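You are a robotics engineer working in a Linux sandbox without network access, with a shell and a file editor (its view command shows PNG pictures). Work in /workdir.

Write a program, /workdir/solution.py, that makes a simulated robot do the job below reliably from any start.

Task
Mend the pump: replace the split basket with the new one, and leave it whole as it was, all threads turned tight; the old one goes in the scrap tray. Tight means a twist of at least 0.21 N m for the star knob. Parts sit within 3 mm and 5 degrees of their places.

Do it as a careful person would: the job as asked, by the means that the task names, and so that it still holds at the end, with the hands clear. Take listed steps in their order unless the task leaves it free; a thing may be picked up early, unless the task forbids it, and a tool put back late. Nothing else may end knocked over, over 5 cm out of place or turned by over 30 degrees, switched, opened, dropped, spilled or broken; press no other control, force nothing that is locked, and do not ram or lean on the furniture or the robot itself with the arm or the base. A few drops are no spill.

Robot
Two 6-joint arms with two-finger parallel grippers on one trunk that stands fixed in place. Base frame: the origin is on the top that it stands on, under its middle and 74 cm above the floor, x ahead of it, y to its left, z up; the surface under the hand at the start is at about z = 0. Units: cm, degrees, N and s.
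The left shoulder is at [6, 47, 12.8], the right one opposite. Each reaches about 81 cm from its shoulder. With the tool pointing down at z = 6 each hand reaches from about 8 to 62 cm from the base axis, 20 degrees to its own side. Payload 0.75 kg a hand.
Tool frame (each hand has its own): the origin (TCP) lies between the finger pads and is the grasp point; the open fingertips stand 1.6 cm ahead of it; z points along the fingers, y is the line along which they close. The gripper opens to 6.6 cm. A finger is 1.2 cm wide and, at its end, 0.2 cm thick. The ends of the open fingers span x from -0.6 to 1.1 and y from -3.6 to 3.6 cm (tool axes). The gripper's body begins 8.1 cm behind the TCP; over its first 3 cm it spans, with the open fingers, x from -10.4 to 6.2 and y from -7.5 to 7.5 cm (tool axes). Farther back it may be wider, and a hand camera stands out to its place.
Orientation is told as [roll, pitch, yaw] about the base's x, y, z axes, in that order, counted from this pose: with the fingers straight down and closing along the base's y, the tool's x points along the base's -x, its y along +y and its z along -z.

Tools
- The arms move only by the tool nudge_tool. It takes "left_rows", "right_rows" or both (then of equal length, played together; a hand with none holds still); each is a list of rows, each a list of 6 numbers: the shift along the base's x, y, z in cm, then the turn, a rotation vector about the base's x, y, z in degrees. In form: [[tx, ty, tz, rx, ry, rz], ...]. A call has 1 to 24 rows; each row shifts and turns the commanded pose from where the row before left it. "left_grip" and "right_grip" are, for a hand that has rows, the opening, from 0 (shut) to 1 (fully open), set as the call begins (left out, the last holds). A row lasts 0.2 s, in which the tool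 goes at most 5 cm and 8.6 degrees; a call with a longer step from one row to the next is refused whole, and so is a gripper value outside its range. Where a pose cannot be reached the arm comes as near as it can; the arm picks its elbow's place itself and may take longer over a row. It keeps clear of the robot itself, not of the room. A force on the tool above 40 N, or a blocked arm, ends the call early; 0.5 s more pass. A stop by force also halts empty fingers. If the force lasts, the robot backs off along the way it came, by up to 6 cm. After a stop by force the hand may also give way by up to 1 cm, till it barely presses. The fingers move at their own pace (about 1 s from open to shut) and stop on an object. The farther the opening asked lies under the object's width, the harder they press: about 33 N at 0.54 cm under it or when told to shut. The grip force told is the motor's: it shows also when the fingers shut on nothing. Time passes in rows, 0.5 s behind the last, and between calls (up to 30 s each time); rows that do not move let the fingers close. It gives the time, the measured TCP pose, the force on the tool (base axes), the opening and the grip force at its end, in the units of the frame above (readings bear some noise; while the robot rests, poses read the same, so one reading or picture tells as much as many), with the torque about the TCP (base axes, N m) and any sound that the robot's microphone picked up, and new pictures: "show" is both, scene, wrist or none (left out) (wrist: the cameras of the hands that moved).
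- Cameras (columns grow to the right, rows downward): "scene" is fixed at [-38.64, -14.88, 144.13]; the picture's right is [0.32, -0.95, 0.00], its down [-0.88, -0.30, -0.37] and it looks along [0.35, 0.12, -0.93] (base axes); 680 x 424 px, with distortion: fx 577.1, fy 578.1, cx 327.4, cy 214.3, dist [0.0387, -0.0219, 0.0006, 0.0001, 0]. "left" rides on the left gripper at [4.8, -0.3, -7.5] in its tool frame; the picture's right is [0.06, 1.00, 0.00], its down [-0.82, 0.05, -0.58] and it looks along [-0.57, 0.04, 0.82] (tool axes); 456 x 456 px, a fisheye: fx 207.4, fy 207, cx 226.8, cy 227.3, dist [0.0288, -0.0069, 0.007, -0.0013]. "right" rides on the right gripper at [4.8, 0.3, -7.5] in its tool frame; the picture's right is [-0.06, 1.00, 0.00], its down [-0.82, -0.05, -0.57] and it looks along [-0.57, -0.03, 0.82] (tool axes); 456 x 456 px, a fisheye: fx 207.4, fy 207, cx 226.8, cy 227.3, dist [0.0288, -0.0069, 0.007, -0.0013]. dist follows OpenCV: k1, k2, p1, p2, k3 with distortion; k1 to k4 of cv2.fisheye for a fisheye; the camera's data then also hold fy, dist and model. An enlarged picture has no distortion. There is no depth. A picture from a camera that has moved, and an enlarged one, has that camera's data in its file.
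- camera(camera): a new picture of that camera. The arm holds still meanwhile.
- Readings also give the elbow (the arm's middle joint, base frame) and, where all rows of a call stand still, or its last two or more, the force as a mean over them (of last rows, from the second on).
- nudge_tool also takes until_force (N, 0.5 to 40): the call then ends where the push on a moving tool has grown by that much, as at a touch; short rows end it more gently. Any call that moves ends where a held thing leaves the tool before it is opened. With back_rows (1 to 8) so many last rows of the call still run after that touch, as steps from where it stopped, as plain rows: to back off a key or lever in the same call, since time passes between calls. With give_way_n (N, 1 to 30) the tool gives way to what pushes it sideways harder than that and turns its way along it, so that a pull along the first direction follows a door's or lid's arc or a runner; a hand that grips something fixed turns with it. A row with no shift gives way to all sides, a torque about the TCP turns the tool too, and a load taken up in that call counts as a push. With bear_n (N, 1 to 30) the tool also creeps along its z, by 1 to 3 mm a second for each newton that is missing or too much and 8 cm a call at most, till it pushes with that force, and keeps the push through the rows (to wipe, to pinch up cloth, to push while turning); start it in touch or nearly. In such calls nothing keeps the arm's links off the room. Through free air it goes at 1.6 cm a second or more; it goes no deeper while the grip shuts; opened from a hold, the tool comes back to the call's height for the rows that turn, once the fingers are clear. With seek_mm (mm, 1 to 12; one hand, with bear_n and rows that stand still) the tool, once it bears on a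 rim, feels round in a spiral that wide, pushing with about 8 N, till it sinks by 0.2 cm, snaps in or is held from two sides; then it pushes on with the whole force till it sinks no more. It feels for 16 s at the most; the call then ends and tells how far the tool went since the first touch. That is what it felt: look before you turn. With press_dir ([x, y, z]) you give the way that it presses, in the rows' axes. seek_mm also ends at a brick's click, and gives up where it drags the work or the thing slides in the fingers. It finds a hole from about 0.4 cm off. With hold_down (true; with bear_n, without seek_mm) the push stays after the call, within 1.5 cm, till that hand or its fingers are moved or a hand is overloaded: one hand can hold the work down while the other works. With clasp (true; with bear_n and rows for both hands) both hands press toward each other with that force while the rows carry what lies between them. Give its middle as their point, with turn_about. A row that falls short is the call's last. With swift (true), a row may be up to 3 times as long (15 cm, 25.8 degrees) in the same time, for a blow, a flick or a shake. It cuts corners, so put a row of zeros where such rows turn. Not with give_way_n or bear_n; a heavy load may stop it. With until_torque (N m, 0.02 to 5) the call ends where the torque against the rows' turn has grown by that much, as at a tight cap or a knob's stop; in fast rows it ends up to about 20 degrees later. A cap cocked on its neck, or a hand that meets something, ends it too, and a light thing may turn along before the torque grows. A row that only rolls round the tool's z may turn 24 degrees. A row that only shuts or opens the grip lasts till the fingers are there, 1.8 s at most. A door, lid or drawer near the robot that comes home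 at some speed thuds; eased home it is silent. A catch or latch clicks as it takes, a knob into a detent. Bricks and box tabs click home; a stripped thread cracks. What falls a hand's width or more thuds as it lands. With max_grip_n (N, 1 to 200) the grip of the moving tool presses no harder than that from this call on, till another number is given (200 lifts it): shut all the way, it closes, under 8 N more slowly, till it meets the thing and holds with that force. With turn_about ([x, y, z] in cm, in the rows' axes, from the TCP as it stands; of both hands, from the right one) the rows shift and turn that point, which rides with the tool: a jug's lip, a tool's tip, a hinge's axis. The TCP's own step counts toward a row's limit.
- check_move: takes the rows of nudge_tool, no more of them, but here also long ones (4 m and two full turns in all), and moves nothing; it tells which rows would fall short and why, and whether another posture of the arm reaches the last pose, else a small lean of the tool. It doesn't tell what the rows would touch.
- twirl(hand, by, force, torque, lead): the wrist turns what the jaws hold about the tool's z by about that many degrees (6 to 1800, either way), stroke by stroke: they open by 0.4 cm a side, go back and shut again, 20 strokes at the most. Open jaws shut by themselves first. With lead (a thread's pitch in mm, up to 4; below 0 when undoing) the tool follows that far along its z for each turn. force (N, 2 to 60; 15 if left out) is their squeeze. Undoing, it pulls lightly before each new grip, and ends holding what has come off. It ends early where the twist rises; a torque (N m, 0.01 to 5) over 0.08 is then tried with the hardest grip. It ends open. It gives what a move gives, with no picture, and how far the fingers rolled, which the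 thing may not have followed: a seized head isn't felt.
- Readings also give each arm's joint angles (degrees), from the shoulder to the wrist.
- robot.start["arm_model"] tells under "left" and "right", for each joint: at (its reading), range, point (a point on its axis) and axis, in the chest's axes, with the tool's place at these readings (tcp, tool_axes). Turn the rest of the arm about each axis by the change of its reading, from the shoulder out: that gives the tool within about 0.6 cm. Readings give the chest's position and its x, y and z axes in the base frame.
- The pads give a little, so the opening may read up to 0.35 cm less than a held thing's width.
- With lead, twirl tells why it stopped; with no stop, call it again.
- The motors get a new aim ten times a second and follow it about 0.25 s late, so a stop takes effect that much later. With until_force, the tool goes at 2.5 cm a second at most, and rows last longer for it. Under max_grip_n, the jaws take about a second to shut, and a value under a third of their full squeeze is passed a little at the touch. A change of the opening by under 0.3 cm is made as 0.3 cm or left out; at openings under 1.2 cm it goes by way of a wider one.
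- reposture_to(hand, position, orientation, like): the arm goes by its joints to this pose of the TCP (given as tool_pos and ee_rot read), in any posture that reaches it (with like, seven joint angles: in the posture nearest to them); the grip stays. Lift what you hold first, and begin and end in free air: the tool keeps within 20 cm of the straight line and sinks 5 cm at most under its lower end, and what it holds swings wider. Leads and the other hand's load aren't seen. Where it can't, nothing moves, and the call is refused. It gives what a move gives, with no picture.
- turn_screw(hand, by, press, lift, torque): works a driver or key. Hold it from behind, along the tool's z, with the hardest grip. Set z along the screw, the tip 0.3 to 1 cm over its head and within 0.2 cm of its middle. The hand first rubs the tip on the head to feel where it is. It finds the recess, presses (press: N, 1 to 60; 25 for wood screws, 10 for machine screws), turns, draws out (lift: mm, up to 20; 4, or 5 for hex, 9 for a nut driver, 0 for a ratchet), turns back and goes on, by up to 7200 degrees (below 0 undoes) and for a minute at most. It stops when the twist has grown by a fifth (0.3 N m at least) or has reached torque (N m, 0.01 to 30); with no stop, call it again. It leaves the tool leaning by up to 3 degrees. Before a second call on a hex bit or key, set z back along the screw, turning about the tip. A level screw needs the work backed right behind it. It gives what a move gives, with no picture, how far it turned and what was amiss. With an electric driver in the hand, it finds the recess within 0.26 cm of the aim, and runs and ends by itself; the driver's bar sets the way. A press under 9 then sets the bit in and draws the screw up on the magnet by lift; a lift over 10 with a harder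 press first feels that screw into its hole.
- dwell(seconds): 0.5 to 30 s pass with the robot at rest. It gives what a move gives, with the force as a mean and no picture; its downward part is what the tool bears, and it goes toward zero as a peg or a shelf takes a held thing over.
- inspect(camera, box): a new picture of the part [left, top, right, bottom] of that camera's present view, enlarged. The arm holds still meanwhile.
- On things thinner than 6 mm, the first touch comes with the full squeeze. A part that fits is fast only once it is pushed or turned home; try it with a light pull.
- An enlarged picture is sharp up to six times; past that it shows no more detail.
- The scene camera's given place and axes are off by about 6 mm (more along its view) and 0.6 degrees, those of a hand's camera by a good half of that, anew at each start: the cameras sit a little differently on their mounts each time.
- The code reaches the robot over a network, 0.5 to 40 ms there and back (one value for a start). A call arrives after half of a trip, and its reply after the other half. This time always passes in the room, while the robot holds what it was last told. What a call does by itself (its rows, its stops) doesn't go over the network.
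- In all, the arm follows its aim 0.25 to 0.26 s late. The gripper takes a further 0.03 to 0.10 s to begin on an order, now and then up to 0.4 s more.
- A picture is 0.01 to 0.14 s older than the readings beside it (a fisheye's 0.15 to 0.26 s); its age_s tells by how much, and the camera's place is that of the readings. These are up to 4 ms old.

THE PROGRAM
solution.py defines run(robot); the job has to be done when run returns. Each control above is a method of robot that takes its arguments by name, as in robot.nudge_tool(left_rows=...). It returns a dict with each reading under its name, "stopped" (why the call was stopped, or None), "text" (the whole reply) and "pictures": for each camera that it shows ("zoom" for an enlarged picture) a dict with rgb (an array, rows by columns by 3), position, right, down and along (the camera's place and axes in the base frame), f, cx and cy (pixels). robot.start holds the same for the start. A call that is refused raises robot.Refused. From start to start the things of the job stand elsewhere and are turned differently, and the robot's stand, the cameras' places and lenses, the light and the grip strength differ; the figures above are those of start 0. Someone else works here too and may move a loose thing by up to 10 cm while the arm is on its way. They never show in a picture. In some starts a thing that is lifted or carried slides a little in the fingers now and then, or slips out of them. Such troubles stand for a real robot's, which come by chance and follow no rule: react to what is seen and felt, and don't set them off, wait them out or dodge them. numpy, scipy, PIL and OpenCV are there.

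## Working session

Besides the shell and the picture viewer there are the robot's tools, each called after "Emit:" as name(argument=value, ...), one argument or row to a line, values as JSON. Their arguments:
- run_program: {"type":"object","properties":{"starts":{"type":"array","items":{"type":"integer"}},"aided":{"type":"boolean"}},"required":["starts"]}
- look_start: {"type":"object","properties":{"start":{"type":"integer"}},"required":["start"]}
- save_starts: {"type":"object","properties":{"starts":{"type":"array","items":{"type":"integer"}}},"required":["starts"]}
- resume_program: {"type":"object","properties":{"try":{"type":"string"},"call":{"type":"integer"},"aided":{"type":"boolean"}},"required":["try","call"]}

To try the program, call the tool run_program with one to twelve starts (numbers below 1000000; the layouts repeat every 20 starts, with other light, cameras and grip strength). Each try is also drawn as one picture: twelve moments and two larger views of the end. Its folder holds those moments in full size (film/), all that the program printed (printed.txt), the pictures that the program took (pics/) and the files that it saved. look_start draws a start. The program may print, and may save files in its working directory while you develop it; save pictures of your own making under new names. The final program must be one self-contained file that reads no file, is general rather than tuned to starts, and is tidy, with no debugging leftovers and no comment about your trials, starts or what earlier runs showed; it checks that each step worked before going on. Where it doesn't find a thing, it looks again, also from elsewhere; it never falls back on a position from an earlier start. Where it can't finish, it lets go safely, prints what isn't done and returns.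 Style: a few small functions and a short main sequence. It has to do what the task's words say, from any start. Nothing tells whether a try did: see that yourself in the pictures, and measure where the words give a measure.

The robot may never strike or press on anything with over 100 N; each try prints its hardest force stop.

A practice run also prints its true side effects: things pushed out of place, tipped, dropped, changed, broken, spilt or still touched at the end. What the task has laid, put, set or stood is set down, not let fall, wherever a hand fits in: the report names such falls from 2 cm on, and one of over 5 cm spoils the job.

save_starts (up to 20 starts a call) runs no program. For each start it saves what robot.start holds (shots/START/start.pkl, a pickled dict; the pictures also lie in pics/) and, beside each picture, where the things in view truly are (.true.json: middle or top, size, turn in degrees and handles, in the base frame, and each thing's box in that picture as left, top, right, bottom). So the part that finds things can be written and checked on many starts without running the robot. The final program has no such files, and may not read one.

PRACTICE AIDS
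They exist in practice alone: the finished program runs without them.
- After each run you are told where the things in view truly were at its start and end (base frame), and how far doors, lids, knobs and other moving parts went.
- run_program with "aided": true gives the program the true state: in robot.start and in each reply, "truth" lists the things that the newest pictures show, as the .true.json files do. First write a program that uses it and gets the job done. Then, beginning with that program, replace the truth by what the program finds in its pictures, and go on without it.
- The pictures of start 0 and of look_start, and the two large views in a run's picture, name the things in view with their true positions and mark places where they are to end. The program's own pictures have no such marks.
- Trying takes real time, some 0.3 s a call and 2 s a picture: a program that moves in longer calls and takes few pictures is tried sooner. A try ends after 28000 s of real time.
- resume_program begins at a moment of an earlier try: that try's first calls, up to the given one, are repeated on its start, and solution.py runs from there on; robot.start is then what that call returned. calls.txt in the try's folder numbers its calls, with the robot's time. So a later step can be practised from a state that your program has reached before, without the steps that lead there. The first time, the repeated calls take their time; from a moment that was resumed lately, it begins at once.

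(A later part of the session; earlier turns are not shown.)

```bash
cd /workdir; grep -B22 -A75 "!! stopped.*held thing" runs/045_start172/log.txt | cut -c1-200 | head -120
```

```text
 284 367.0       roll ->  by -180 q6 -60 M 0.10
 285 367.8       settle ->  e [ 0.04  0.02 -0.14  0.18 -0.02 -0.96]
 286 368.9       close_on ->  w 2.83 (-0.00 -6.74 17.46 y-126 t0.2)
 286 368.9          TRUE star knob [26.0, 2.3, 15.6] foot 13.8 yaw -95.0 tilt 0
 287 371.1       roll ->  by 180 q6 118 M -0.17
 288 371.8       shift -> 0.01 
 291 376.4       roll ->  by -180 q6 -61 M 0.07
 292 377.1       settle ->  e [ 0.03  0.03 -0.09 -0.01  0.35 -0.26]
 293 378.3       close_on ->  w 2.81 (-0.00 -6.74 17.41 y-126 t0.4)
 293 378.3          TRUE star knob [26.0, 2.3, 15.6] foot 13.8 yaw 84.0 tilt 0
 294 380.4       roll ->  by 180 q6 117 M -0.14
 295 381.1       shift -> 0.01 
 298 385.9       roll ->  by -180 q6 -62 M 0.12
 300 387.4       settle ->  e [-0.06 -0.02 -0.08  0.11 -0.   -0.18]
 301 388.5       close_on ->  w 2.81 (-0.08 -6.85 17.64 y-127 t0.1)
 301 388.5          TRUE star knob [26.0, 2.3, 15.7] foot 13.9 yaw -96.0 tilt 0
 302 390.6       roll ->  by 180 q6 117 M -0.07
 303 391.3       shift -> 0.24 
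 306 396.2       roll ->  by -180 q6 -63 M 0.09
 307 396.9       settle ->  e [-0.1  -0.05 -0.03  0.17  0.08  0.25]
 308 398.1       close_on ->  w 2.81 (-0.06 -6.84 17.60 y-127 t0.2)
 308 398.1          TRUE star knob [26.0, 2.3, 15.7] foot 13.9 yaw 82.0 tilt 0
 309 400.3       !! stopped stopped in row 7 (left hand): the held thing left the tool; the commanded pose is now the measured one
 309 400.3       FAILED roll the left hand was stopped in row 7 (left hand): the held thing left the tool; the commanded pose is now the measured one
 309 400.3       FAILED unscrew the left hand was stopped in row 7 (left hand): the held thing left the tool; the commanded pose is now the measured one
 309 400.3     FAILED take the left hand was stopped in row 7 (left hand): the held thing left the tool; the commanded pose is now the measured one
 311 402.8   take left right star knob
 311 402.8     approach left right star knob
 312 402.8       easiest -> (26.69 2.13 13.30 y-120 t0.0) (0.00 0.00 3.80 y-0 t0.0) tool (26.69 2.13 17.10 y-120 t0.0) q [ 65.  28.  61.  -0.  93. -56.]
 315 409.6       see_pump -> False q0.22 pic23 tool (0.07 -6.78 20.81 y-120 t0.1)
 315 409.6       see_pump -> False q0.39 pic23 tool (0.07 -6.78 20.81 y-120 t0.1)
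 315 409.6       find_pump left
 319 416.7         see_pump -> True q0.82 pic24 tool (-6.41 16.26 33.06 y-1 t0.4)
 319 416.7       FAILED approach the pump was not where it had been
 319 416.7     FAILED take the pump was not where it had been
 321 433.5   take left right star knob
 321 433.5     approach left right star knob
 322 433.5       easiest -> (26.90 1.18 13.30 y-119 t0.0) (0.00 0.00 3.80 y-0 t0.0) tool (26.90 1.18 17.10 y-119 t0.0) q [ 65.  30.  57.  -0.  95. -54.]
 325 439.1       see_pump -> True q0.75 pic25 tool (0.04 -7.05 20.81 y-120 t0.4)
 325 439.1       measure left right star knob -> (26.84 1.26 13.72 y-137 t0.2) 0.85 pic25 d [  0.15  -0.     0.42  -0.06   0.16 -17.75]
 325 439.1        TRUE strainer lid [26.0, 8.3, 14.4] foot 11.8 yaw -89.0 tilt 0; star knob [26.1, 1.4, 15.7] foot 13.9 yaw 72.0 tilt 0; pool pump [36.3, 8.5, 7.3] foot 0.0 yaw -88.0 tilt 0
 326 440.6     settle ->  e [-0.13 -0.06  0.05 -0.4   0.63  0.21]
 330 443.4     settle ->  e [ 0.06  0.08  0.13 -0.   -0.09  0.12]
 331 444.6     close_on ->  w 2.81 (0.05 -6.76 17.27 y-137 t0.2)
 331 444.6        TRUE star knob [26.1, 1.4, 15.7] foot 13.9 yaw 73.0 tilt 0
 331 444.6     unscrew left right star knob (26.91 1.39 17.10 y-137 t0.0)
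 332 446.7       roll ->  by 180 q6 109 M -0.03
 333 447.4       shift -> 0.28 
 334 448.3     shift -> 3.56 
 336 450.0     measure left right star knob -> (26.95 1.14 21.12 y43 t3.4) 0.91 pic26 d [ 0.17 -0.02  0.35  0.01  0.69 -0.26]
 336 450.0     see_load -> True off [-0.21 -0.02 -0.34 -0.01  0.69  0.26]
 336 450.0        TRUE star knob [26.2, 1.3, 23.0] foot 21.0 yaw -107.0 tilt 3
 336 450.0   stand left (16.00 19.60 0.00 y150 t0.0)
 340 462.7     measure left right star knob -> (15.81 19.89 4.77 y149 t0.3) 0.93 pic27 d [ 0.01  0.02  0.01  0.17 -0.12 -0.12]
 340 462.7     see_load -> True off [-0.21 -0.01 -0.35 -0.18  0.57  0.38]
 340 462.7        TRUE star knob [15.1, 20.0, 6.6] foot 4.7 yaw -1.0 tilt 1
 341 463.7     settle ->  e [ 0.02 -0.1   0.22 -0.32  0.    0.67]
 346 467.3     shift -> -0.00 
 346 467.3     sink -> 0.71 e [ 0.02 -0.01  0.71  0.03 -0.21 -0.04] F [1.8, -1.3, -2.7]
 346 467.3        TRUE star knob [15.3, 19.7, 1.8] foot 0.0 yaw 0.0 tilt 0
 347 468.5     let_go ->  
 348 469.4     shift -> 4.61 
 349 470.1     locate right star knob pic28 1 [0.85] (15.97 19.59 -0.10 y150 t0.0) tilt 0
 349 470.1 === STEP 3 take off the lid
 349 470.1 free_place left lid
 354 482.1   see_leaflet ->  (46.00 44.00 0.00 y-9 t0.0)
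 357 485.9   see_leaflet ->  (46.00 44.00 0.00 y-12 t0.0)
 358 485.9   easiest -> (0.80 18.40 0.00 y-90 t0.0) (0.00 0.00 5.35 y-0 t0.0) tool (0.80 18.40 5.35 y-90 t0.0) q [100.  -2. 129.  -0.  56.  10.]
 358 485.9 transfer left lid
 358 485.9   take left lid
 358 485.9     approach left lid
 359 485.9       easiest -> (26.77 8.19 11.80 y1 t0.0) (0.00 0.00 5.35 y-0 t0.0) tool (26.77 8.19 17.15 y1 t0.0) q [62. 16. 80. -0. 86. 62.]
 363 492.3       see_pump -> True q0.87 pic31 tool (0.22 -0.07 21.09 y0 t0.2)
 363 492.3       measure left lid -> (26.77 8.19 11.81 y1 t0.1) 0.97 pic31 d [ 0.01  0.02  0.01 -0.02 -0.08  0.09]
 364 493.3     settle ->  e [ 0.11  0.04  0.07  0.06 -0.08  0.25]
 365 494.0     settle ->  e [-0.05  0.07  0.12 -0.24 -0.08  0.16]
 366 495.1     close_on ->  w 1.31 (-0.27 0.04 17.13 y-0 t0.0)
 366 495.1        TRUE strainer lid [25.9, 8.3, 14.4] foot 11.8 yaw -89.0 tilt 0
 367 496.0     shift -> 2.71 
 369 497.7     measure left lid -> (26.70 8.09 19.36 y1 t0.7) 1.00 pic32 d [ 0.17  0.02  0.02  0.18 -0.37 -0.11]
 369 497.7     see_load -> True off [-0.13  0.   -0.02 -0.18 -0.37  0.11]
 369 497.7        TRUE strainer lid [25.9, 8.2, 22.0] foot 19.3 yaw -89.0 tilt 1
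 369 497.7   stand left (0.80 18.40 0.00 y-90 t0.0)
 373 504.6     measure left lid -> (0.79 18.76 4.95 y-90 t0.5) 0.81 pic33 d [ 0.   -0.    0.01 -0.05  0.27 -0.04]
 373 504.6     see_load -> True off [-0.16  0.   -0.03 -0.14 -0.1   0.15]
 373 504.6        TRUE strainer lid [0.0, 18.8, 7.5] foot 4.8 yaw -180.0 tilt 1; split basket [26.0, 8.3, 10.7] foot 6.7 yaw -89.0 tilt 0
 374 505.6     settle ->  e [-0.05 -0.05  0.07  0.14  0.07  0.02]
 379 509.2     shift -> -0.00 
 379 509.2     sink -> 0.74 e [-0.06 -0.06  0.74 -0.46  0.19  0.43] F [-1.4, 0.4, -0.7]
 379 509.2        TRUE strainer lid [0.0, 18.4, 2.6] foot 0.0 yaw -179.0 tilt 0
 380 510.2     let_go ->  
 381 511.1     shift -> 4.57 
 382 511.8     locate lid pic34 1 [0.88] (0.77 18.30 0.05 y-89 t0.0) tilt 0
 382 511.8 === STEP 4 scrap the split basket
 382 511.8 transfer right split basket
 385 517.4   take right split basket
 385 517.4     approach right split basket
 386 517.4       easiest -> (26.04 8.81 6.70 y75 t0.0) (3.85 0.00 6.67 y-0 t30.0) tool (26.04 8.81 14.40 y75 t30.0) q [69. 28. 70.  5. 50. -6.]
```

```bash
cd /workdir && wc -l src/*.py && cat src/f_job.py
```

```text
   98 src/a_poses.py
  119 src/b_shapes.py
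  142 src/c_vision.py
  209 src/d_hand.py
  260 src/e_bench.py
  354 src/f_job.py
  108 src/z_dev.py
 1290 total


# ---------------------------------------------------------------- handling

PITCH, THREAD = 0.1, 0.6  # a knob's rise for each turn, and from its seat to the start of the thread
TIGHT = 0.3               # twist given to a knob beyond what it takes to spin it


def grip_at(part, tilt, yaw, lean):
    """The pose of a part resting at that tilt, in the axes of a tool that takes it with that yaw and lean."""
    T = resting(part, tilt)
    height = {0: part.hold, 180: 0.8}.get(tilt, 2.96 if yaw % 180 else 1.8)  # a fallen knob's stem, head or middle
    return inv(pointing(apply(T, (0, 0, height)), yaw, lean) @ pose((0, 0, -0.7 if tilt else 0))) @ T


def proper_grip(hand, part):
    """The grip for fitting a part; for a basket the tool leans as far as it must to reach over the pot."""
    for lean in range(0, 40, 5):
        grip = grip_at(part, 0, 0, -lean)
        over = level(*(hand.pump() @ part.seat)[:2, 3], TRAVEL - part.hold)
        if part.period != ROUND or hand.stretch(spun(over, hand.bearing(over)) @ inv(grip)) < REACH - 0.5:
            break
    return grip


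def effort(bench, hand, part, tool, wrist=0, margin=0.3):
    """How ill a tool pose suits the hand; infinite where it does not fit, or has twice led to trouble."""
    q, above, top = hand.joints(tool), raised(tool, 6), hand.aloft(tool)
    if not (abs(q[3]) < 110 and 15 < q[4] < 122 and abs(q[5]) < 145):
        return np.inf
    cost = 20 * norm(top[:2, 3] - tool[:2, 3]) + abs(hand.wrist(tool) - wrist) / 10
    if tool[2, 3] > 12:
        return cost
    way = [tool, raised(tool, 3), *(above @ twist(t * gap(above, top)) for t in (0, 0.2, 0.4, 0.6))]
    room = bench.room(hand, np.concatenate([apply(T, GRIPPER) for T in way]), part).min()
    mishaps = sum(norm(step(T, tool)[:2]) < 2 and abs(wrap(yaw_of(T) - yaw_of(tool))) < 12 for T in hand.mishaps)
    return cost + 20 * max(0, 3 - room) if room > margin and mishaps < 2 else np.inf


def easiest(hand, part, options):
    """Of (effort, the part's pose, grip), the pose and grip of the best that the arm can get to."""
    for cost, T, grip in sorted(options, key=lambda option: option[0])[:10]:
        tool = T @ inv(grip)
        if cost < np.inf and hand.can_pass([hand.aloft(hand.tool()), hand.aloft(tool), tool]):
            return T, grip
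    raise Failed(f"the {hand.side} hand cannot get at the {part.name}'s place")


def on_stud(part, T):
    return part.solids is KNOB and T[2, 3] > 12 and not fallen(T)


def stroke_start(hand, T, way, yaw=90):
    """The wrist's angle over T that leaves room for half a turn that way and comes nearest to a yaw on the pump.

    At a yaw of 90 the fingers open beside the lid's dome; at 0 the camera has the best view of a stud.
    """
    wanted = hand.wrist(pointing(T[:3, 3], yaw_of(hand.pump()) + yaw))
    return np.clip(wrap(wanted - 90, 180), -35, 35) - 90 * way


def grips(bench, hand, part, place, makeshift=False):
    """Ways to take a part, as (effort, its pose, grip).

    A fallen knob is taken with a lean, so that it can be turned up by a right angle.
    Makeshift grips only serve to move a part out of a tight spot.
    """
    tilt = min(part.tilts, key=lambda tilt: abs(tilt - tilt_of(place)))
    roll = level(0, 0, 0, np.degrees(np.arctan2(*place[2, :2])) if tilt % 180 else 0)
    ways = [(-90, 37), (90, -52)] if tilt else []
    if makeshift:
        ways = product(range(0, 360, 90 if tilt else 180), (-25, 0, 25))
    wrist = stroke_start(hand, place, 1) if on_stud(part, place) else 0
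    for grip in [grip_at(part, tilt, *way) @ roll for way in ways] or [proper_grip(hand, part)]:
        for yaw in range(0, 360, 360 if tilt % 180 else part.period):
            T = place @ level(0, 0, 0, yaw)
            yield effort(bench, hand, part, T @ inv(grip), wrist), T, grip


def choose_grip(bench, hand, part):
    place = where(hand, part)
    with suppress(Failed):
        return easiest(hand, part, grips(bench, hand, part, place))
    return easiest(hand, part, [] if part.fitted else grips(bench, hand, part, place, True))


def handy(bench, hand, part, place, grip, period, parking=0):
    """The part's place, turned by the multiple of period that suits the hand putting it there.

    Parking asks for that much room round the hand, and for a way to take the part again.
    """
    options, wrist = [], stroke_start(hand, place, -1, yaw=0) if on_stud(part, place) else 0
    for T in (spun(place, yaw) for yaw in range(0, 360, period)):
        cost = effort(bench, hand, part, T @ inv(grip), wrist, parking or 0.3)
        if parking and cost < np.inf:
            cost += min(option[0] for option in grips(bench, hand, part, T))
        options.append((cost, T, grip))
    return easiest(hand, part, options)[0]


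def approach(bench, hand, part):
    """Bring the open hand over a part, going after it if it has been moved; gives its pose and the grip."""
    for _ in range(6):
        T, grip = choose_grip(bench, hand, part)
        hand.travel(raised(T @ inv(grip), 4 if part.fitted else 6), opening=part.width + 2.4)
        view = look_at_pump(bench, hand) if part.fitted else hand.picture()
        if part.fitted:
            T = spun(where(hand, part), yaw_of(T) - yaw_of(where(hand, part)))
            spread = (0.5, 0.5, 0.3, 1, 1, 0.1 if part.period == ROUND else 10)
            seen, share = measure(bench, hand, view, part, T, spread)
            if share > FOLLOW and norm(gap(T, seen)[:3]) < 0.8:
                return spun(T, gap(T, seen)[5]), grip
        if part.fitted or fallen(T) or not locate(bench, hand, view, part, [T]):
            find(bench, [hand], part, view)
        for cost, T, grip in chain(grips(bench, hand, part, part.place), grips(bench, hand, part, part.place, True)):
            e = step(hand.tool(), T @ inv(grip))
            if cost < np.inf and norm(e[:2]) < 1.5 and norm(e[3:]) < 12:
                return T, grip
    raise Failed(f"the {part.name} does not stay in sight")


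def close_on(hand, part, within=0.6):
    hand.nudge([STILL], opening=0)
    if abs(hand.width - part.width) > within:
        raise Failed(f"the fingers did not close on the {part.name}")


def take(bench, hand, part):
    """Grip a part wherever it is, undo it if it is screwed on, and lift it."""
    place, grip = approach(bench, hand, part)
    T = place @ inv(grip)
    T = raised(T, max(0, 0.15 - apply(T, fingers(0)[0].points)[:, 2].min()))  # keeps the fingertips off the table
    hand.settle(raised(T, 2.2), 0.2)
    hand.settle(T)
    close_on(hand, part, 1.7 if fallen(place) else 0.6)
    if on_stud(part, place):
        unscrew(hand, part, T)
    hand.shift(8 if part.period == ROUND and part.fitted else 3)
    hand.load, hand.grip, hand.makeshift = part, grip, norm(gap(grip, proper_grip(hand, part))[3:]) > 12
    part.place, part.fitted = place, False
    hand.move(hand.aloft(hand.tool()))
    see_load(bench, hand, hand.picture())


def let_go(hand):
    part, hand.load = hand.load, None
    part.place = hand.tool() @ hand.grip
    hand.nudge([STILL], opening=part.width + 2.4)


def stand(bench, hand, T):
    """Set the load down at T on the table or in the tray, and see that it stays there."""
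    part = hand.load
    hand.travel(raised(T @ inv(hand.grip), 5))
    see_load(bench, hand, hand.picture())
    hand.settle(raised(T @ inv(hand.grip), 1.2), 0.3)
    if hand.sink(raised(T @ inv(hand.grip), -0.7)) > 1.5:
        raise Failed(f"something is in the way of the {part.name}")
    let_go(hand)
    hand.shift(5)
    view, part.place = hand.picture(), T
    if not locate(bench, hand, view, part, [T]):
        find(bench, [hand], part, view)
    if norm(step(T, part.place)[:2]) > 2 or fallen(part.place) > fallen(T):
        raise Failed(f"the {part.name} does not stay where it was put")


def scrap(bench, hand):
    """Stand the load in the middle of the tray, and see that the tray is still round it."""
    part, tray = hand.load, bench.tray

    def check_tray():
        view, before = hand.picture(), tray.place
        if not locate(bench, hand, view, tray, [before], (16, 12, *NEAR)):
            find(bench, [hand], tray)
        if norm(step(before, tray.place)[:2]) > 2:
            raise Failed("the scrap tray was not where it had been")

    T = handy(bench, hand, part, level(*tray.place[:2, 3], 0.4), hand.grip, ROUND)
    hand.travel(raised(T @ inv(hand.grip), 5))
    check_tray()
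    stand(bench, hand, T)
    check_tray()


def lower_into_seat(bench, hand):
    """Line the load up with its seat by the camera and lower it, a knob as far as the start of the thread."""
    part = hand.load
    part.seat = inv(hand.pump()) @ handy(bench, hand, part, hand.pump() @ part.seat, hand.grip, part.period)

    def tool(height):
        return hand.pump() @ raised(part.seat, height) @ inv(hand.grip)

    hand.travel(tool(part.entry[0]))
    for height in (*part.entry[1:], part.entry[-1]):
        if not see_load(bench, hand, look_at_pump(bench, hand)):
            raise Failed(f"the {part.name} cannot be made out in the fingers")
        hand.settle(tool(height))
    above = hand.sink(tool(THREAD if part in bench.knobs else 0.2))
    if above > 0.2 or norm(step(tool(0), hand.tool())[:2]) > 0.6:
        raise Failed(f"the {part.name} does not go into its seat")


def check_seat(bench, hand, part):
    view = look_at_pump(bench, hand)
    T, share = measure(bench, hand, view, part, where(hand, part), (0.3, 0.3, 0.5, 3, 3, 5))
    if share < FOLLOW or norm(gap(where(hand, part), T)[:3]) > 0.3 or tilt_of(T) > 5:
        raise Failed(f"the {part.name} does not sit right")


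def install(bench, hand):
    """Put the load in its seat, screw it on if it is a knob, and see that it sits right."""
    part = hand.load
    lower_into_seat(bench, hand)
    let_go(hand)
    part.fitted, part.place = True, None
    if part in bench.knobs:
        screw_on(hand, part)
    hand.shift(5)
    check_seat(bench, hand, part)


# ---------------------------------------------------------------- threads

def regrip(hand, knob, T):
    """Open, turn the hand back to T or as near to it as the knob's lobes allow, and grip again."""
    back = hand.wrist(T) - hand.wrist(hand.tool())
    odd = wrap(back, knob.period)
    hand.nudge([STILL], opening=knob.width + 1.8)
    hand.move(raised(spun(T, -back), 0.8))  # clear of the lid
    if hand.roll(back - odd, until_torque=0.6)["stopped"]:
        raise Failed(f"the fingers caught on something beside the {knob.name}")
    hand.settle(spun(T, -odd), 0.15)
    close_on(hand, knob)


def unscrew(hand, knob, T):
    """Undo a gripped knob by half turns, till it follows a light pull."""
    for stroke in range(1, 20):
        hand.roll(180)
        if hand.shift(0.5) > 0.28:
            return
        regrip(hand, knob, raised(T, stroke * PITCH / 2))
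    raise Failed(f"the {knob.name} does not come off")


def wind_up(hand, idle):
    """Turn on in small steps; True when the twist has come to TIGHT."""
    for _ in range(10):
        hand.roll(-4)
        if hand.moment > idle + TIGHT:
            return True
    return False


def screw_on(hand, knob):
    """Turn a knob that rests on its stud by half turns till it is tight, pressing at first."""
    T, idle = where(hand, knob) @ pointing((0, 0, knob.hold)), [0.1]
    T = spun(T, knob.period * round((stroke_start(hand, T, -1) - hand.wrist(T)) / knob.period))
    for stroke in range(20):
        regrip(hand, knob, raised(T, max(0, THREAD - stroke * PITCH / 2)))
        if stroke < 3:
            hand.shift(-0.3)
        if not hand.roll(-180, 23 if stroke < 9 else 8, until_torque=0.15)["stopped"]:
            idle.append(hand.moment)
        elif wind_up(hand, np.median(idle)):
            knob.seat = spun(knob.seat, yaw_of(hand.tool()) - yaw_of(T))
            hand.nudge([STILL], opening=knob.width + 2.2)
            return
    raise Failed(f"the {knob.name} does not get tight")


# ---------------------------------------------------------------- the job

def transfer(bench, hand, part, put):
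    """Take a part and put it somewhere, beginning again where something goes wrong."""
    bench.use(hand)
    for attempt in range(9):
        try:
            if not hand.load:
                take(bench, hand, part)
            if not hand.makeshift:
                return put(bench, hand)
            stand(bench, hand, free_place(bench, hand, part))
        except Failed as trouble:
            print(f"Trouble: {trouble}.")
            hand.mishaps.append(hand.tool())
            hand.makeshift |= attempt % 3 == 2
            with suppress(Failed):
                if not hand.load:
                    hand.nudge([STILL], opening=part.width + 2.2)
                hand.move(hand.aloft(hand.tool()))
                if attempt % 3 == 2 and not (hand.load or part.fitted):
                    find(bench, [hand], part, hand.picture())
    raise Failed(f"the {part.name} could not be moved")


def keep_room(bench, part):
    """Pick a part's place on the table, and tell which hand is to take it there."""
    for hand in bench.nearest(part):
        with suppress(Failed):
            part.place = free_place(bench, bench.use(hand), part)
            return hand
    raise Failed(f"there is no room for the {part.name}")


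def park(bench, part):
    hand, place = keep_room(bench, part), part.place
    transfer(bench, hand, part, lambda bench, hand: stand(bench, hand, place))


def withdraw(bench, hand):
    """Leave any load in a free place, or else where it was taken, and go clear."""
    if hand.load:
        place = hand.load.place
        with suppress(Failed):
            place = free_place(bench, hand, hand.load)
        with suppress(Failed):
            stand(bench, hand, place)
    else:
        hand.nudge([STILL], opening=hand.width + 2)
    rest(hand)


def survey(bench):
    for hand in bench.hands:
        calibrate(bench, bench.use(hand))
    find(bench, bench.hands[::-1], bench.tray)
    find(bench, bench.hands, bench.new)
    keep_room(bench, bench.lid)


def steps(bench):
    yield "find the things", lambda: survey(bench)
    for part in (*bench.knobs, bench.lid):
        yield f"take off the {part.name}", lambda part=part: park(bench, part)
    yield "scrap the split basket", lambda: transfer(bench, bench.nearest(bench.tray)[0], bench.old, scrap)
    for part in (bench.new, bench.lid, *bench.knobs):
        yield f"fit the {part.name}", lambda part=part: transfer(bench, bench.nearest(part)[0], part, install)


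def run(robot):
    bench = Bench(robot)
    todo = list(steps(bench))
    try:
        while todo:
            todo[0][1]()
            todo.pop(0)
        print("The pump is mended.")
    except (Failed, robot.Refused) as trouble:
        print(f"Stopped: {trouble}. Not done: {', '.join(name for name, _ in todo)}.")
    for hand in bench.hands:
        with suppress(Failed, robot.Refused):
            withdraw(bench, hand)
```

```bash
cd /workdir && cat src/d_hand.py src/e_bench.py && cat build.py
```

```text
# ---------------------------------------------------------------- arms

JOINTS = [0, 1, 3, 4, 5, 6]
PLAY = np.array([0.25, 0.55, 0.35, 0.07, 0.05, 0.27])   # how far each joint trails its aim
SMALL = np.array([0.03, 0.04, 0.05, 0.08, 0.06, 0.15])  # joint moves not worth making
OPEN, WRIST, REACH = 6.6, (0, 0, -20), 58.5
TRAVEL = 24.5  # height of the tool at which any load clears the pump
TOUCH = 10     # upward force that is more than the joints' friction


class Hand:
    """An arm with its camera.

    error is what a Kalman filter has learnt from pictures: six joint offsets, six numbers for the
    camera's seat, and the pump's x, y and yaw.
    """

    def __init__(self, robot, side):
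        self.robot, self.side, self.outward = robot, side, 1 if side == "left" else -1
        model, chest = robot.start["arm_model"][side], np.array(robot.start["chest position"])
        self.q0, self.points = np.array(model["at"])[JOINTS], np.array(model["point"])[JOINTS] + chest
        self.axes = np.array([axis / norm(axis) for axis in np.array(model["axis"])[JOINTS]])
        self.T0 = pose(model["tcp"] + chest, turn(turn_of(np.array(model["tool_axes"]).T)))
        self.shoulder = np.array([6, 47 * self.outward, 12.8])
        self.error = np.zeros(15)
        self.cov = np.diag(np.square([0.1, 1, 1, 3, 3, 4, 0.3, 0.3, 0.4, 0.35, 0.35, 0.35, 0, 0, 0]))
        self.slack, self.aim = np.zeros(6), DOWN
        self.load, self.grip, self.makeshift = None, None, False
        self.bare, self.mishaps = np.zeros(GRID.shape[:2]), []
        self.read(robot.start)
        camera = robot.start["pictures"][side]
        axes = np.array([camera["right"], camera["down"], camera["along"]]).T
        self.seat = inv(self.told) @ pose(camera["position"], turn(turn_of(axes)))

    def forward(self, q):
        """The tool's pose at these joint angles, and its Jacobian."""
        T, axes, points = np.eye(4), [], []
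        for point, axis, R in zip(self.points, self.axes, turn(self.axes * (q - self.q0)[:, None])):
            points.append(apply(T, point))
            axes.append(T[:3, :3] @ axis)
            T = T @ pose(point - R @ point, R)
        T = T @ self.T0
        return T, np.c_[np.radians(np.cross(axes, T[:3, 3] - points)), axes].T

    def inverse(self, T, q):
        for _ in range(40):
            now, J = self.forward(q)
            e = step(now, T)
            if abs(e).max() < 1e-3:
                break
            dq = np.linalg.solve(J.T @ J + 1e-5 * np.eye(6), J.T @ e)
            q = q + dq * min(1, 15 / abs(dq).max())
        return wrap(q)

    def read(self, reply):
        side = self.side
        axes = Rotation.from_euler("xyz", reply[side + "_ee_rot"], degrees=True).as_matrix() @ DOWN
        self.told = pose(reply[side + "_tool_pos"], axes)
        self.q = self.inverse(self.told, np.array(reply[side + "_joint angles"])[JOINTS])
        self.width, self.moment = reply[side + "_width"], reply[side + "_moment"][2]
        self.push = reply[side + "_contact_force"][2]

    def tool(self, change=0.0):
        return self.forward(self.q + (self.error + change)[:6])[0]

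    def mount(self, change=0.0):
        return self.seat @ twist((self.error + change)[6:12])

    def camera(self, change=0.0):
        return self.tool(change) @ self.mount(change)

    def pump(self, change=0.0):
        x, y, yaw = (self.error + change)[12:]
        return level(x, y, 0, yaw)

    def blinds(self, but=None):
        """What hides part of the camera's view, in its axes."""
        held = [] if self.load in (None, but) else [(hidden(self.load.solids), inv(self.mount()) @ self.grip)]
        return [(hidden(fingers(self.width)), inv(self.mount())), *held]

    def stretch(self, T):
        return norm(apply(T, WRIST) - self.shoulder)

    def within_reach(self, T):
        inward = self.shoulder[:2] - T[:2, 3]
        while self.stretch(T) > REACH and norm(self.shoulder[:2] - T[:2, 3]) > 10:
            T = level(*0.3 * inward / norm(inward)) @ T
        return T

    def aloft(self, T):
        """The pose above T at the travelling height, with the fingers straight down if they reach."""
        T = raised(T, max(0, TRAVEL - T[2, 3]))
        straight = pointing(T[:3, 3], yaw_of(T))
        return straight if self.stretch(straight) < REACH else self.within_reach(T)

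    def bearing(self, T):
        x, y, _ = T[:3, 3] - self.shoulder
        return np.degrees(np.arctan2(y, x))

    def wrist(self, T):
        """How far the last joint is from its middle at that pose, anticlockwise as seen from above."""
        return wrap(yaw_of(T) - self.bearing(T @ pose(WRIST)))

    def joints(self, T):
        return self.inverse(T, self.q + self.error[:6]) - self.error[:6]

    def rows(self, start, goal, stride):
        """Rows along a straight line that turn the tool the way its joints can."""
        a, b = self.forward(start)[0][:3, 3], self.forward(goal)[0][:3, 3]
        rows = np.full((1, 6), np.inf)
        n = int(norm(b - a) / stride)
        while norm(rows[:, 3:], axis=1).max() > 2.3 * stride:
            n += 1 + n // 4
            way = [pose(a + (b - a) * t, self.forward(start + (goal - start) * t)[0][:3, :3])
                   for t in np.linspace(0, 1, n + 1)]
            rows = np.array([step(A, B) for A, B in zip(way, way[1:])])
        return rows

    def can_pass(self, poses):
        joints = [self.q, *map(self.joints, poses)]
        rows = np.concatenate([self.rows(a, b, 25) for a, b in zip(joints, joints[1:])])
        return "every row is in reach" in self.robot.check_move(**{self.side + "_rows": rows.tolist()})

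    def nudge(self, rows, opening=None, **options):
        """Play the rows; no stop is expected but one on torque."""
        options[self.side + "_rows"] = np.array(rows, float).tolist()
        if opening is not None:
            options[self.side + "_grip"] = float(np.clip(opening / OPEN, 0, 1))
        reply = self.robot.nudge_tool(**options)
        self.read(reply)
        for row in rows:
            self.aim = turn(row[3:]) @ self.aim
        if reply["stopped"]:
            self.aim, self.slack = self.told[:3, :3], np.zeros(6)
        if self.load and self.width < 0.4 * self.load.width:
            part, self.load = self.load, None
            raise Failed(f"the {part.name} slipped out of the fingers")
        if reply["stopped"] and "until_torque" not in options:
            raise Failed(f"the {self.side} hand was {reply['stopped']}")
        return reply

    def roll(self, by, stride=23, **options):
        """Turn the last joint alone, anticlockwise as seen from above."""
        n = int(abs(by) / stride) + 1
        return self.nudge([np.r_[0, 0, 0, -self.aim[:, 2] * by / n]] * n, **options)

    def move(self, T, **options):
        """Go straight to T, first taking up the play of the joints that turn round."""
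        start, goal = self.q, self.joints(T)
        way = np.where(abs(goal - start) > SMALL, np.sign(goal - start), self.slack)
        extra = 0.9 * (way - self.slack) * PLAY
        rows = self.rows(start + extra, goal + extra, 3)
        rows[0] += step(self.forward(start)[0], self.forward(start + extra)[0])
        for k in range(0, len(rows), 24):
            self.nudge(rows[k:k + 24], **options)
        rest = np.clip(self.slack + (goal + extra - self.q) / PLAY, -1, 1)
        self.slack = np.where(abs(self.q - start) > 1.5 * PLAY, way, rest)

    def travel(self, T, **options):
        """Go to T, by way of the travelling height unless T is straight above or below."""
        e = step(self.tool(), T)
        for P in (self.aloft(self.tool()), self.aloft(T), T) if norm(e[:2]) > 2 or norm(e[3:]) > 35 else (T,):
            if norm(step(self.tool(), P)) > 0.5 or P is T:
                self.move(P, **options)

    def settle(self, T, within=0.1):
        """Close in on T by the readings."""
        for tries in range(9):
            e = step(self.tool(), T)
            if norm(e[:2]) < within and abs(e[2]) < 0.1 + 1.5 * within and norm(e[3:]) < 8 * within:
                break
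            pressed = self.push > (TOUCH if e[2] < -0.5 else 2 * TOUCH)
            if tries > 1 and pressed or tries > 3 and norm(e[:3]) > 1:
                raise Failed(f"the {self.side} hand is held up")
            self.move(T)

    def shift(self, up):
        """Move up by that much, and tell how far the hand really went."""
        before = self.tool()
        self.move(raised(before, up))
        return self.tool()[2, 3] - before[2, 3]

    def sink(self, T):
        """Lower the load to T or till something bears it, and tell how far above T it is then."""
        above = [np.inf, np.inf, np.inf, self.tool()[2, 3] - T[2, 3]]
        while 0.1 < above[-1] < above[-4] - 0.15 and self.push < TOUCH:
            self.move(raised(T, max(above[-1] - 0.4, -0.2)))
            above.append(self.tool()[2, 3] - T[2, 3])
        if above[-1] > 0.1:
            self.shift(0.2)
        return above[-1]

    def picture(self):
        return View(self.nudge([STILL], show="wrist")["pictures"][self.side])

    def sight(self, view, solids, seen_as, others, reaches, spacing, least, start=None):
        """Correct error by a thing whose pose in the camera's axes is seen_as(change of error)."""
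        guess = seen_as(0.0)
        J = slopes(lambda e: gap(guess, seen_as(e)), len(self.error))
        spread = J @ self.cov @ J.T + 1e-6 * np.eye(6)
        T, cov, share = fit(view, solids, guess, spread, others, reaches, spacing, start)
        if share < least:
            return False
        gain = self.cov @ J.T @ inv(spread)
        self.error = self.error + gain @ gap(guess, T)
        self.cov = self.cov - gain @ (spread - cov) @ gain.T
        return True


# ---------------------------------------------------------------- what is where

LOOKOUTS = [(20, 24, 33, 0), (6, 24, 30, 0), (24, 12, 28, 0), (28, 26, 33, -110), (16, 26, 33, 70), (4, 26, 33, -170)]
MATCH, FOLLOW = 0.65, 0.45  # share of its outline that shows a thing: one that is sought, one that is followed
NEAR, WIDE = (8, 5, 3, 2), (20, 20, 14, 10, 6, 3, 2)  # pixels within which it is sought, round by round
ROUND = 15  # the period of a part that is alike from all sides


@dataclass(eq=False)
class Part:
    name: str
    solids: list
    mark: tuple = ()          # shade, height and radii of the patch that it is spotted by
    period: int = 360         # it may be gripped and fitted turned by any multiple of this
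    hold: float = 0           # height above its foot at which it is gripped
    width: float = 0          # its width there
    entry: tuple = ()         # heights above its seat at which it is lined up
    seat: np.ndarray = None   # its pose on the pump
    fitted: bool = False
    tilts: tuple = (0,)       # tilts at which it can rest on the table
    place: np.ndarray = None  # where it last stood on the table, or the room kept for it there


class Bench:
    """The hands, the parts, and what is known of where they are."""

    def __init__(self, robot):
        knob = dict(period=60, hold=3.8, width=2.8, entry=(4.7, 1.6), fitted=True, tilts=(0, 73, 90, 180))
        lid = dict(hold=5.35, width=1.3, entry=(4.7, 2.35), seat=level(0, 0, 11.8), fitted=True)
        strainer = dict(period=ROUND, hold=7.7, width=1.6, entry=(10, 6.8, 1.5), seat=level(0, 0, 6.7))
        self.hands = [Hand(robot, side) for side in ("left", "right")]
        self.knobs = [Part(f"{side} star knob", KNOB, (RED, 2.9, (0, 1.6)), seat=level(0, y, 13.3), **knob)
                      for side, y in (("left", STUD_Y), ("right", -STUD_Y))]
        self.lid = Part("lid", LID, (BLUE, 1.5, (0, 5.8)), **lid)
        self.old = Part("split basket", basket(TAN), (TAN, 5, (0, 4.5)), fitted=True, **strainer)
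        self.new = Part("new basket", basket(WHITE), (WHITE, 5, (3.7, 4.5)), **strainer)
        self.tray = Part("scrap tray", TRAY, (GREEN, 1.5, (0, 7)))
        self.leaflet = Part("leaflet", LEAFLET)
        self.parts = [*self.knobs, self.lid, self.old, self.new, self.tray, self.leaflet]

    def pump(self, but=None):
        """The pump's solids with those of the parts that show on it."""
        outside = [part for part in (self.lid, *self.knobs) if part.fitted and part is not but]
        return PUMP + [solid for part in outside for solid in shifted(part.solids, part.seat)]

    def room(self, hand, points, but):
        """How far the points are from the nearest known thing."""
        loose = [(part.solids, part.place) for part in self.parts if part.place is not None and part is not but]
        things = [(self.pump(but), hand.pump()), (ROBOT, np.eye(4)), *loose]
        return np.min([solid.distance(apply(inv(T), points)) for solids, T in things for solid in solids], axis=0)

    def use(self, hand):
        """Get the other hand out of this one's way."""
        for other in self.hands:
            if other is not hand:
                rest(other)
        return hand

    def nearest(self, part):
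        """The hands, the one nearer to the part first."""
        return sorted(self.hands, key=lambda hand: norm(where(hand, part)[:2, 3] - hand.shoulder[:2]))


def where(hand, part):
    return hand.pump() @ part.seat if part.fitted else part.place


def station(hand, x, y, z, yaw):
    """A tool pose on the hand's own side."""
    return pointing((x, y * hand.outward, z), yaw * hand.outward)


def rest(hand):
    T = station(hand, 24, 38, 32, 0)
    if norm(step(hand.tool(), T)[:3]) > 3:
        hand.travel(T)


def views(hand):
    """Pictures from one lookout after another."""
    for lookout in LOOKOUTS:
        hand.travel(station(hand, *lookout), opening=None if hand.load else OPEN)
        yield hand.picture()


def measure(bench, hand, view, part, guess, spread, reaches=(12, *NEAR), about=None):
    """A part's pose near a guess, and the share of its outline that was found.

    spread is how far it may have shifted and turned, in the base's axes or those of the pose about.
    """
    about = pose(guess[:3, 3]) if about is None else about
    J = slopes(lambda e: gap(guess, about @ twist(e) @ inv(about) @ guess), 6) * spread
    eye, others = inv(hand.camera()), hand.blinds(but=part)
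    if part not in (bench.old, bench.new):  # these show inside the pot, which the model takes as solid
        others.append((bench.pump(but=part), eye @ hand.pump()))
    T, _, share = fit(view, part.solids, eye @ guess, J @ J.T, others, reaches, 0.1 if part in bench.knobs else 0.2)
    return inv(eye) @ T, share


def see_pump(bench, hand, view, reaches, start=None):
    """Correct the hand's errors and the pump's place by a picture of the pump."""
    hand.cov += np.diag(np.square([0.1] * 6 + [0] * 6 + [0.05, 0.05, 0.2]))
    least = FOLLOW if reaches is NEAR else MATCH - 0.05
    return hand.sight(view, bench.pump(), lambda e: inv(hand.camera(e)) @ hand.pump(e), hand.blinds(),
                      reaches, 0.3, least, start)


def see_load(bench, hand, view):
    """Correct the grip by how the load sits in the fingers."""
    tool = hand.tool()
    T, share = measure(bench, hand, view, hand.load, tool @ hand.grip, (0.3, 0.1, 0.3, 1, 4, 1.5), about=tool)
    if share > FOLLOW:
        hand.grip = inv(tool) @ T
    return share > FOLLOW


def look_at_pump(bench, hand):
    view = hand.picture()
    if not (see_pump(bench, hand, view, NEAR) or see_pump(bench, hand, view, WIDE)):
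        find_pump(bench, hand, [hand.error[12:] + (x, y, 0) for x, y in product(range(-10, 11, 4), repeat=2)])
        raise Failed("the pump was not where it had been")
    return view


def find_pump(bench, hand, places=()):
    """Roughly: at one of those places, or by a pair of red spots as far apart as its knobs."""
    for view in views(hand):
        pairs = permutations(spots(hand, view, RED, 16.8, (0, 1.6), 4), 2)
        spotted = [(*(a + b) / 2, np.degrees(np.arctan2(b[0] - a[0], a[1] - b[1])))
                   for a, b in pairs if abs(norm(a - b) - 2 * STUD_Y) < 6]
        starts = [inv(hand.camera()) @ level(x, y, 0, yaw) for x, y, yaw in (*spotted, *places)]
        fits = [fit(view, bench.pump(), T, (2, 2, 2, 5, 5, 5), hand.blinds(), WIDE, 0.5) for T in starts]
        T, _, share = max(fits, key=lambda f: f[2], default=(None, None, 0))
        if share > 0.75:
            hand.error[12:] = *(hand.camera() @ T)[:2, 3], yaw_of(hand.camera() @ T)
            hand.cov[12:, 12:] += np.diag([100, 100, 900])
            if see_pump(bench, hand, view, NEAR, T):
                return
    raise Failed(f"the {hand.side} hand cannot find the pump")


def calibrate(bench, hand):
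    """Learn the hand's errors from the pump, seen from several sides, and from its own fingers."""
    find_pump(bench, hand)
    over = hand.within_reach(hand.pump() @ station(hand, 0, STUD_Y, TRAVEL, 0))
    hand.travel(hand.tool() @ twist(0.4 * gap(hand.tool(), over)))
    see_pump(bench, hand, hand.picture(), WIDE)
    pictures = []
    for yaw in (0, 50, -70, 25, -35, -110):
        hand.travel(hand.within_reach(hand.pump() @ station(hand, 0, STUD_Y, TRAVEL, yaw)))
        view = hand.picture()
        if see_pump(bench, hand, view, WIDE):
            pictures.append(view.rgb)
        if len(pictures) >= 3:
            view.rgb = np.max(pictures, axis=0)  # only the fingers are dark in all of them
            if hand.sight(view, fingers(hand.width), lambda e: inv(hand.mount(e)), [], WIDE[2:], 0.1, 0.75):
                return
    raise Failed(f"the {hand.side} hand cannot be calibrated")


def resting(part, tilt):
    """The part's pose on the table at that tilt, with its mark over the origin."""
    R = turn([tilt, 0, 0])
    lowest = min((solid.points @ R[2]).min() for solid in part.solids)
    return pose((0, -R[1, 2] * part.mark[1], -lowest), R)


def guesses(bench, hand, view, part, floors):
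    """Poses in which a part may rest, at those heights, on patches of its colour that no known thing accounts for."""
    shade, height, radii = part.mark
    last, eye = 0 if part.place is None else yaw_of(part.place), hand.camera()[:3, 3]
    for floor, tilt in product(floors, part.tilts):
        T, span, rolls = raised(resting(part, tilt), floor), min(part.period, 180), [0]
        if tilt % 180:  # a knob on its side lies on two of its lobes or on one
            span, rolls = 360, [0, 30]
        yaws = [last + yaw for yaw in range(-180, 180, 10 if part is bench.lid else 30) if wrap(yaw, span) == yaw]
        z = apply(T, (0, 0, height))[2]
        clear = (spot for spot in spots(hand, view, shade, z, radii, 8, 0.12 if shade == RED else 0.02)
                 if bench.room(hand, np.linspace((*spot, z), eye), part).min() > 0.8
                 and (floor < 2 or bench.room(hand, (*spot, floor - 1.5), part) < 1.5))
        for spot, yaw, roll in product(islice(clear, 3), yaws, rolls):
            yield level(*spot, 0, yaw) @ T @ level(0, 0, 0, roll)


def locate(bench, hand, view, part, candidates, reaches=(12, *NEAR), askew=False):
    """Note the part's place if the picture shows it near one of the candidate poses."""
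    found, spin = [], 0.1 if part.period == ROUND else 12
    for guess in candidates:
        spread = (2, 2, 1.5, 12, 12, spin) if askew else (1, 1, 0.05 if fallen(guess) else 0.4, 1, 1, spin)
        found.append((guess, *measure(bench, hand, view, part, guess, spread, reaches)))
    guess, T, share = max(found, key=lambda f: f[2], default=(None, None, 0))
    if share > MATCH:
        part.place = T if askew else pose(T[:3, 3], spun(guess, step(guess, T)[5])[:3, :3])
        part.fitted = False
    return share > MATCH


def find(bench, hands, part, missed_in=None):
    """Look for a part from one place after another; one that has gone missing may lie askew or on the pump."""
    for hand in hands:
        for view in chain([missed_in] if missed_in else [], views(bench.use(hand))):
            reaches = WIDE if view is missed_in else (12, *NEAR)
            if locate(bench, hand, view, part, guesses(bench, hand, view, part, [0]), reaches):
                return
            if missed_in and locate(bench, hand, view, part, guesses(bench, hand, view, part, [1, 13]), WIDE, True):
                return
    raise Failed(f"the {part.name} is not to be found")


def see_leaflet(bench, hand, view):
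    """Note where the leaflet stands if the picture shows its print."""
    shades = np.array([*PRINT.replace(" ", "")], float)
    shades -= shades.mean()
    places, best = np.array(list(product(range(15, 60), range(-50, 50), [0]))), 0.7
    for yaw in range(-30, 31, 3):
        points = apply(level(0, 0, 0, yaw), PRINT_POINTS) + places[:, None]
        light = view.sample(view.project(apply(inv(hand.camera()), points))).mean(2)
        score = light @ shades / norm(shades) / (norm(light - light.mean(1, keepdims=True), axis=1) + 0.05)
        if score.max() > best:
            best, bench.leaflet.place = score.max(), level(*places[score.argmax()], yaw)


def bare_maps(bench, hand):
    """The hand's map of the bare table, filled in from one lookout after another."""
    if hand.load:
        yield hand.bare
    for seen, view in enumerate(views(hand)):
        hand.bare = np.maximum(hand.bare, bare_table(hand, view))
        see_leaflet(bench, hand, view)
        if seen:
            yield hand.bare


def free_place(bench, hand, part):
    """A pose on the bare table, clear of all else, at which the hand can leave a part as upright as may be."""
    grip = hand.grip if hand.load else proper_grip(hand, part)

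    def ease(T):
        tool = T @ inv(grip)
        return abs(tool[2, 1]) < 0.15, min(apply(tool, PALM)[:, 2].min(), 0.8)  # fingers level, palm off the table

    T = max((resting(part, tilt) for tilt in part.tilts), key=ease)
    radius = max(norm(apply(T, solid.points)[:, :2], axis=1).max() for solid in part.solids)
    off = norm(GRID - station(hand, 16, 21, 0, 0)[:2, 3], axis=2)
    near = off < 26
    cells = GRID[near]
    for bare in bare_maps(bench, hand):
        low, high = (bench.room(hand, np.c_[cells, np.full(len(cells), z)], part) for z in (1, 12))
        spare = np.minimum(bare[near], low - 2) - radius
        merit = np.minimum(spare, 6) + np.minimum(high, 13) - 0.15 * off[near]
        for margin, yaw_step, cell_step in ((2, 30, 4), (0.8, 15, 2.5)):
            score = np.where(spare > margin / 2, merit, -np.inf)
            while np.isfinite(score.max()):
                cell = cells[score.argmax()]
                with suppress(Failed):
                    return handy(bench, hand, part, level(*cell) @ T, grip, yaw_step, parking=margin)
                score[norm(cells - cell, axis=1) < cell_step] = -np.inf
    raise Failed(f"there is no room for the {part.name}")
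import sys,glob,re
args=dict(a.split('=') if '=' in a else (a,1) for a in sys.argv[1:])
s=''.join(open(f).read() for f in sorted(glob.glob('/workdir/src/[a-y]_*.py')))
if 'final' in args:
    s=''.join(l for l in s.splitlines(True) if not l.rstrip().endswith('# dev'))
else:
    z=open('/workdir/src/z_dev.py').read()
    if 'resume' in args:
        r,k=args['resume'].split(':'); z=z.replace('RESUME = None',f'RESUME = ({r!r},{k})')
        import pickle; print('call',pickle.load(open(f'/workdir/runs/{r}/ck{k}.pkl','rb'))[0])
    if 'stop' in args: z=z.replace('STOP = None','STOP = '+args['stop'])
    s+=z
    if 'extra' in args: s+=open(args['extra']).read()
open(args.get('out','/workdir/solution.py'),'w').write(s); compile(s,'solution.py','exec'); print(len(s.splitlines()),'lines')
```

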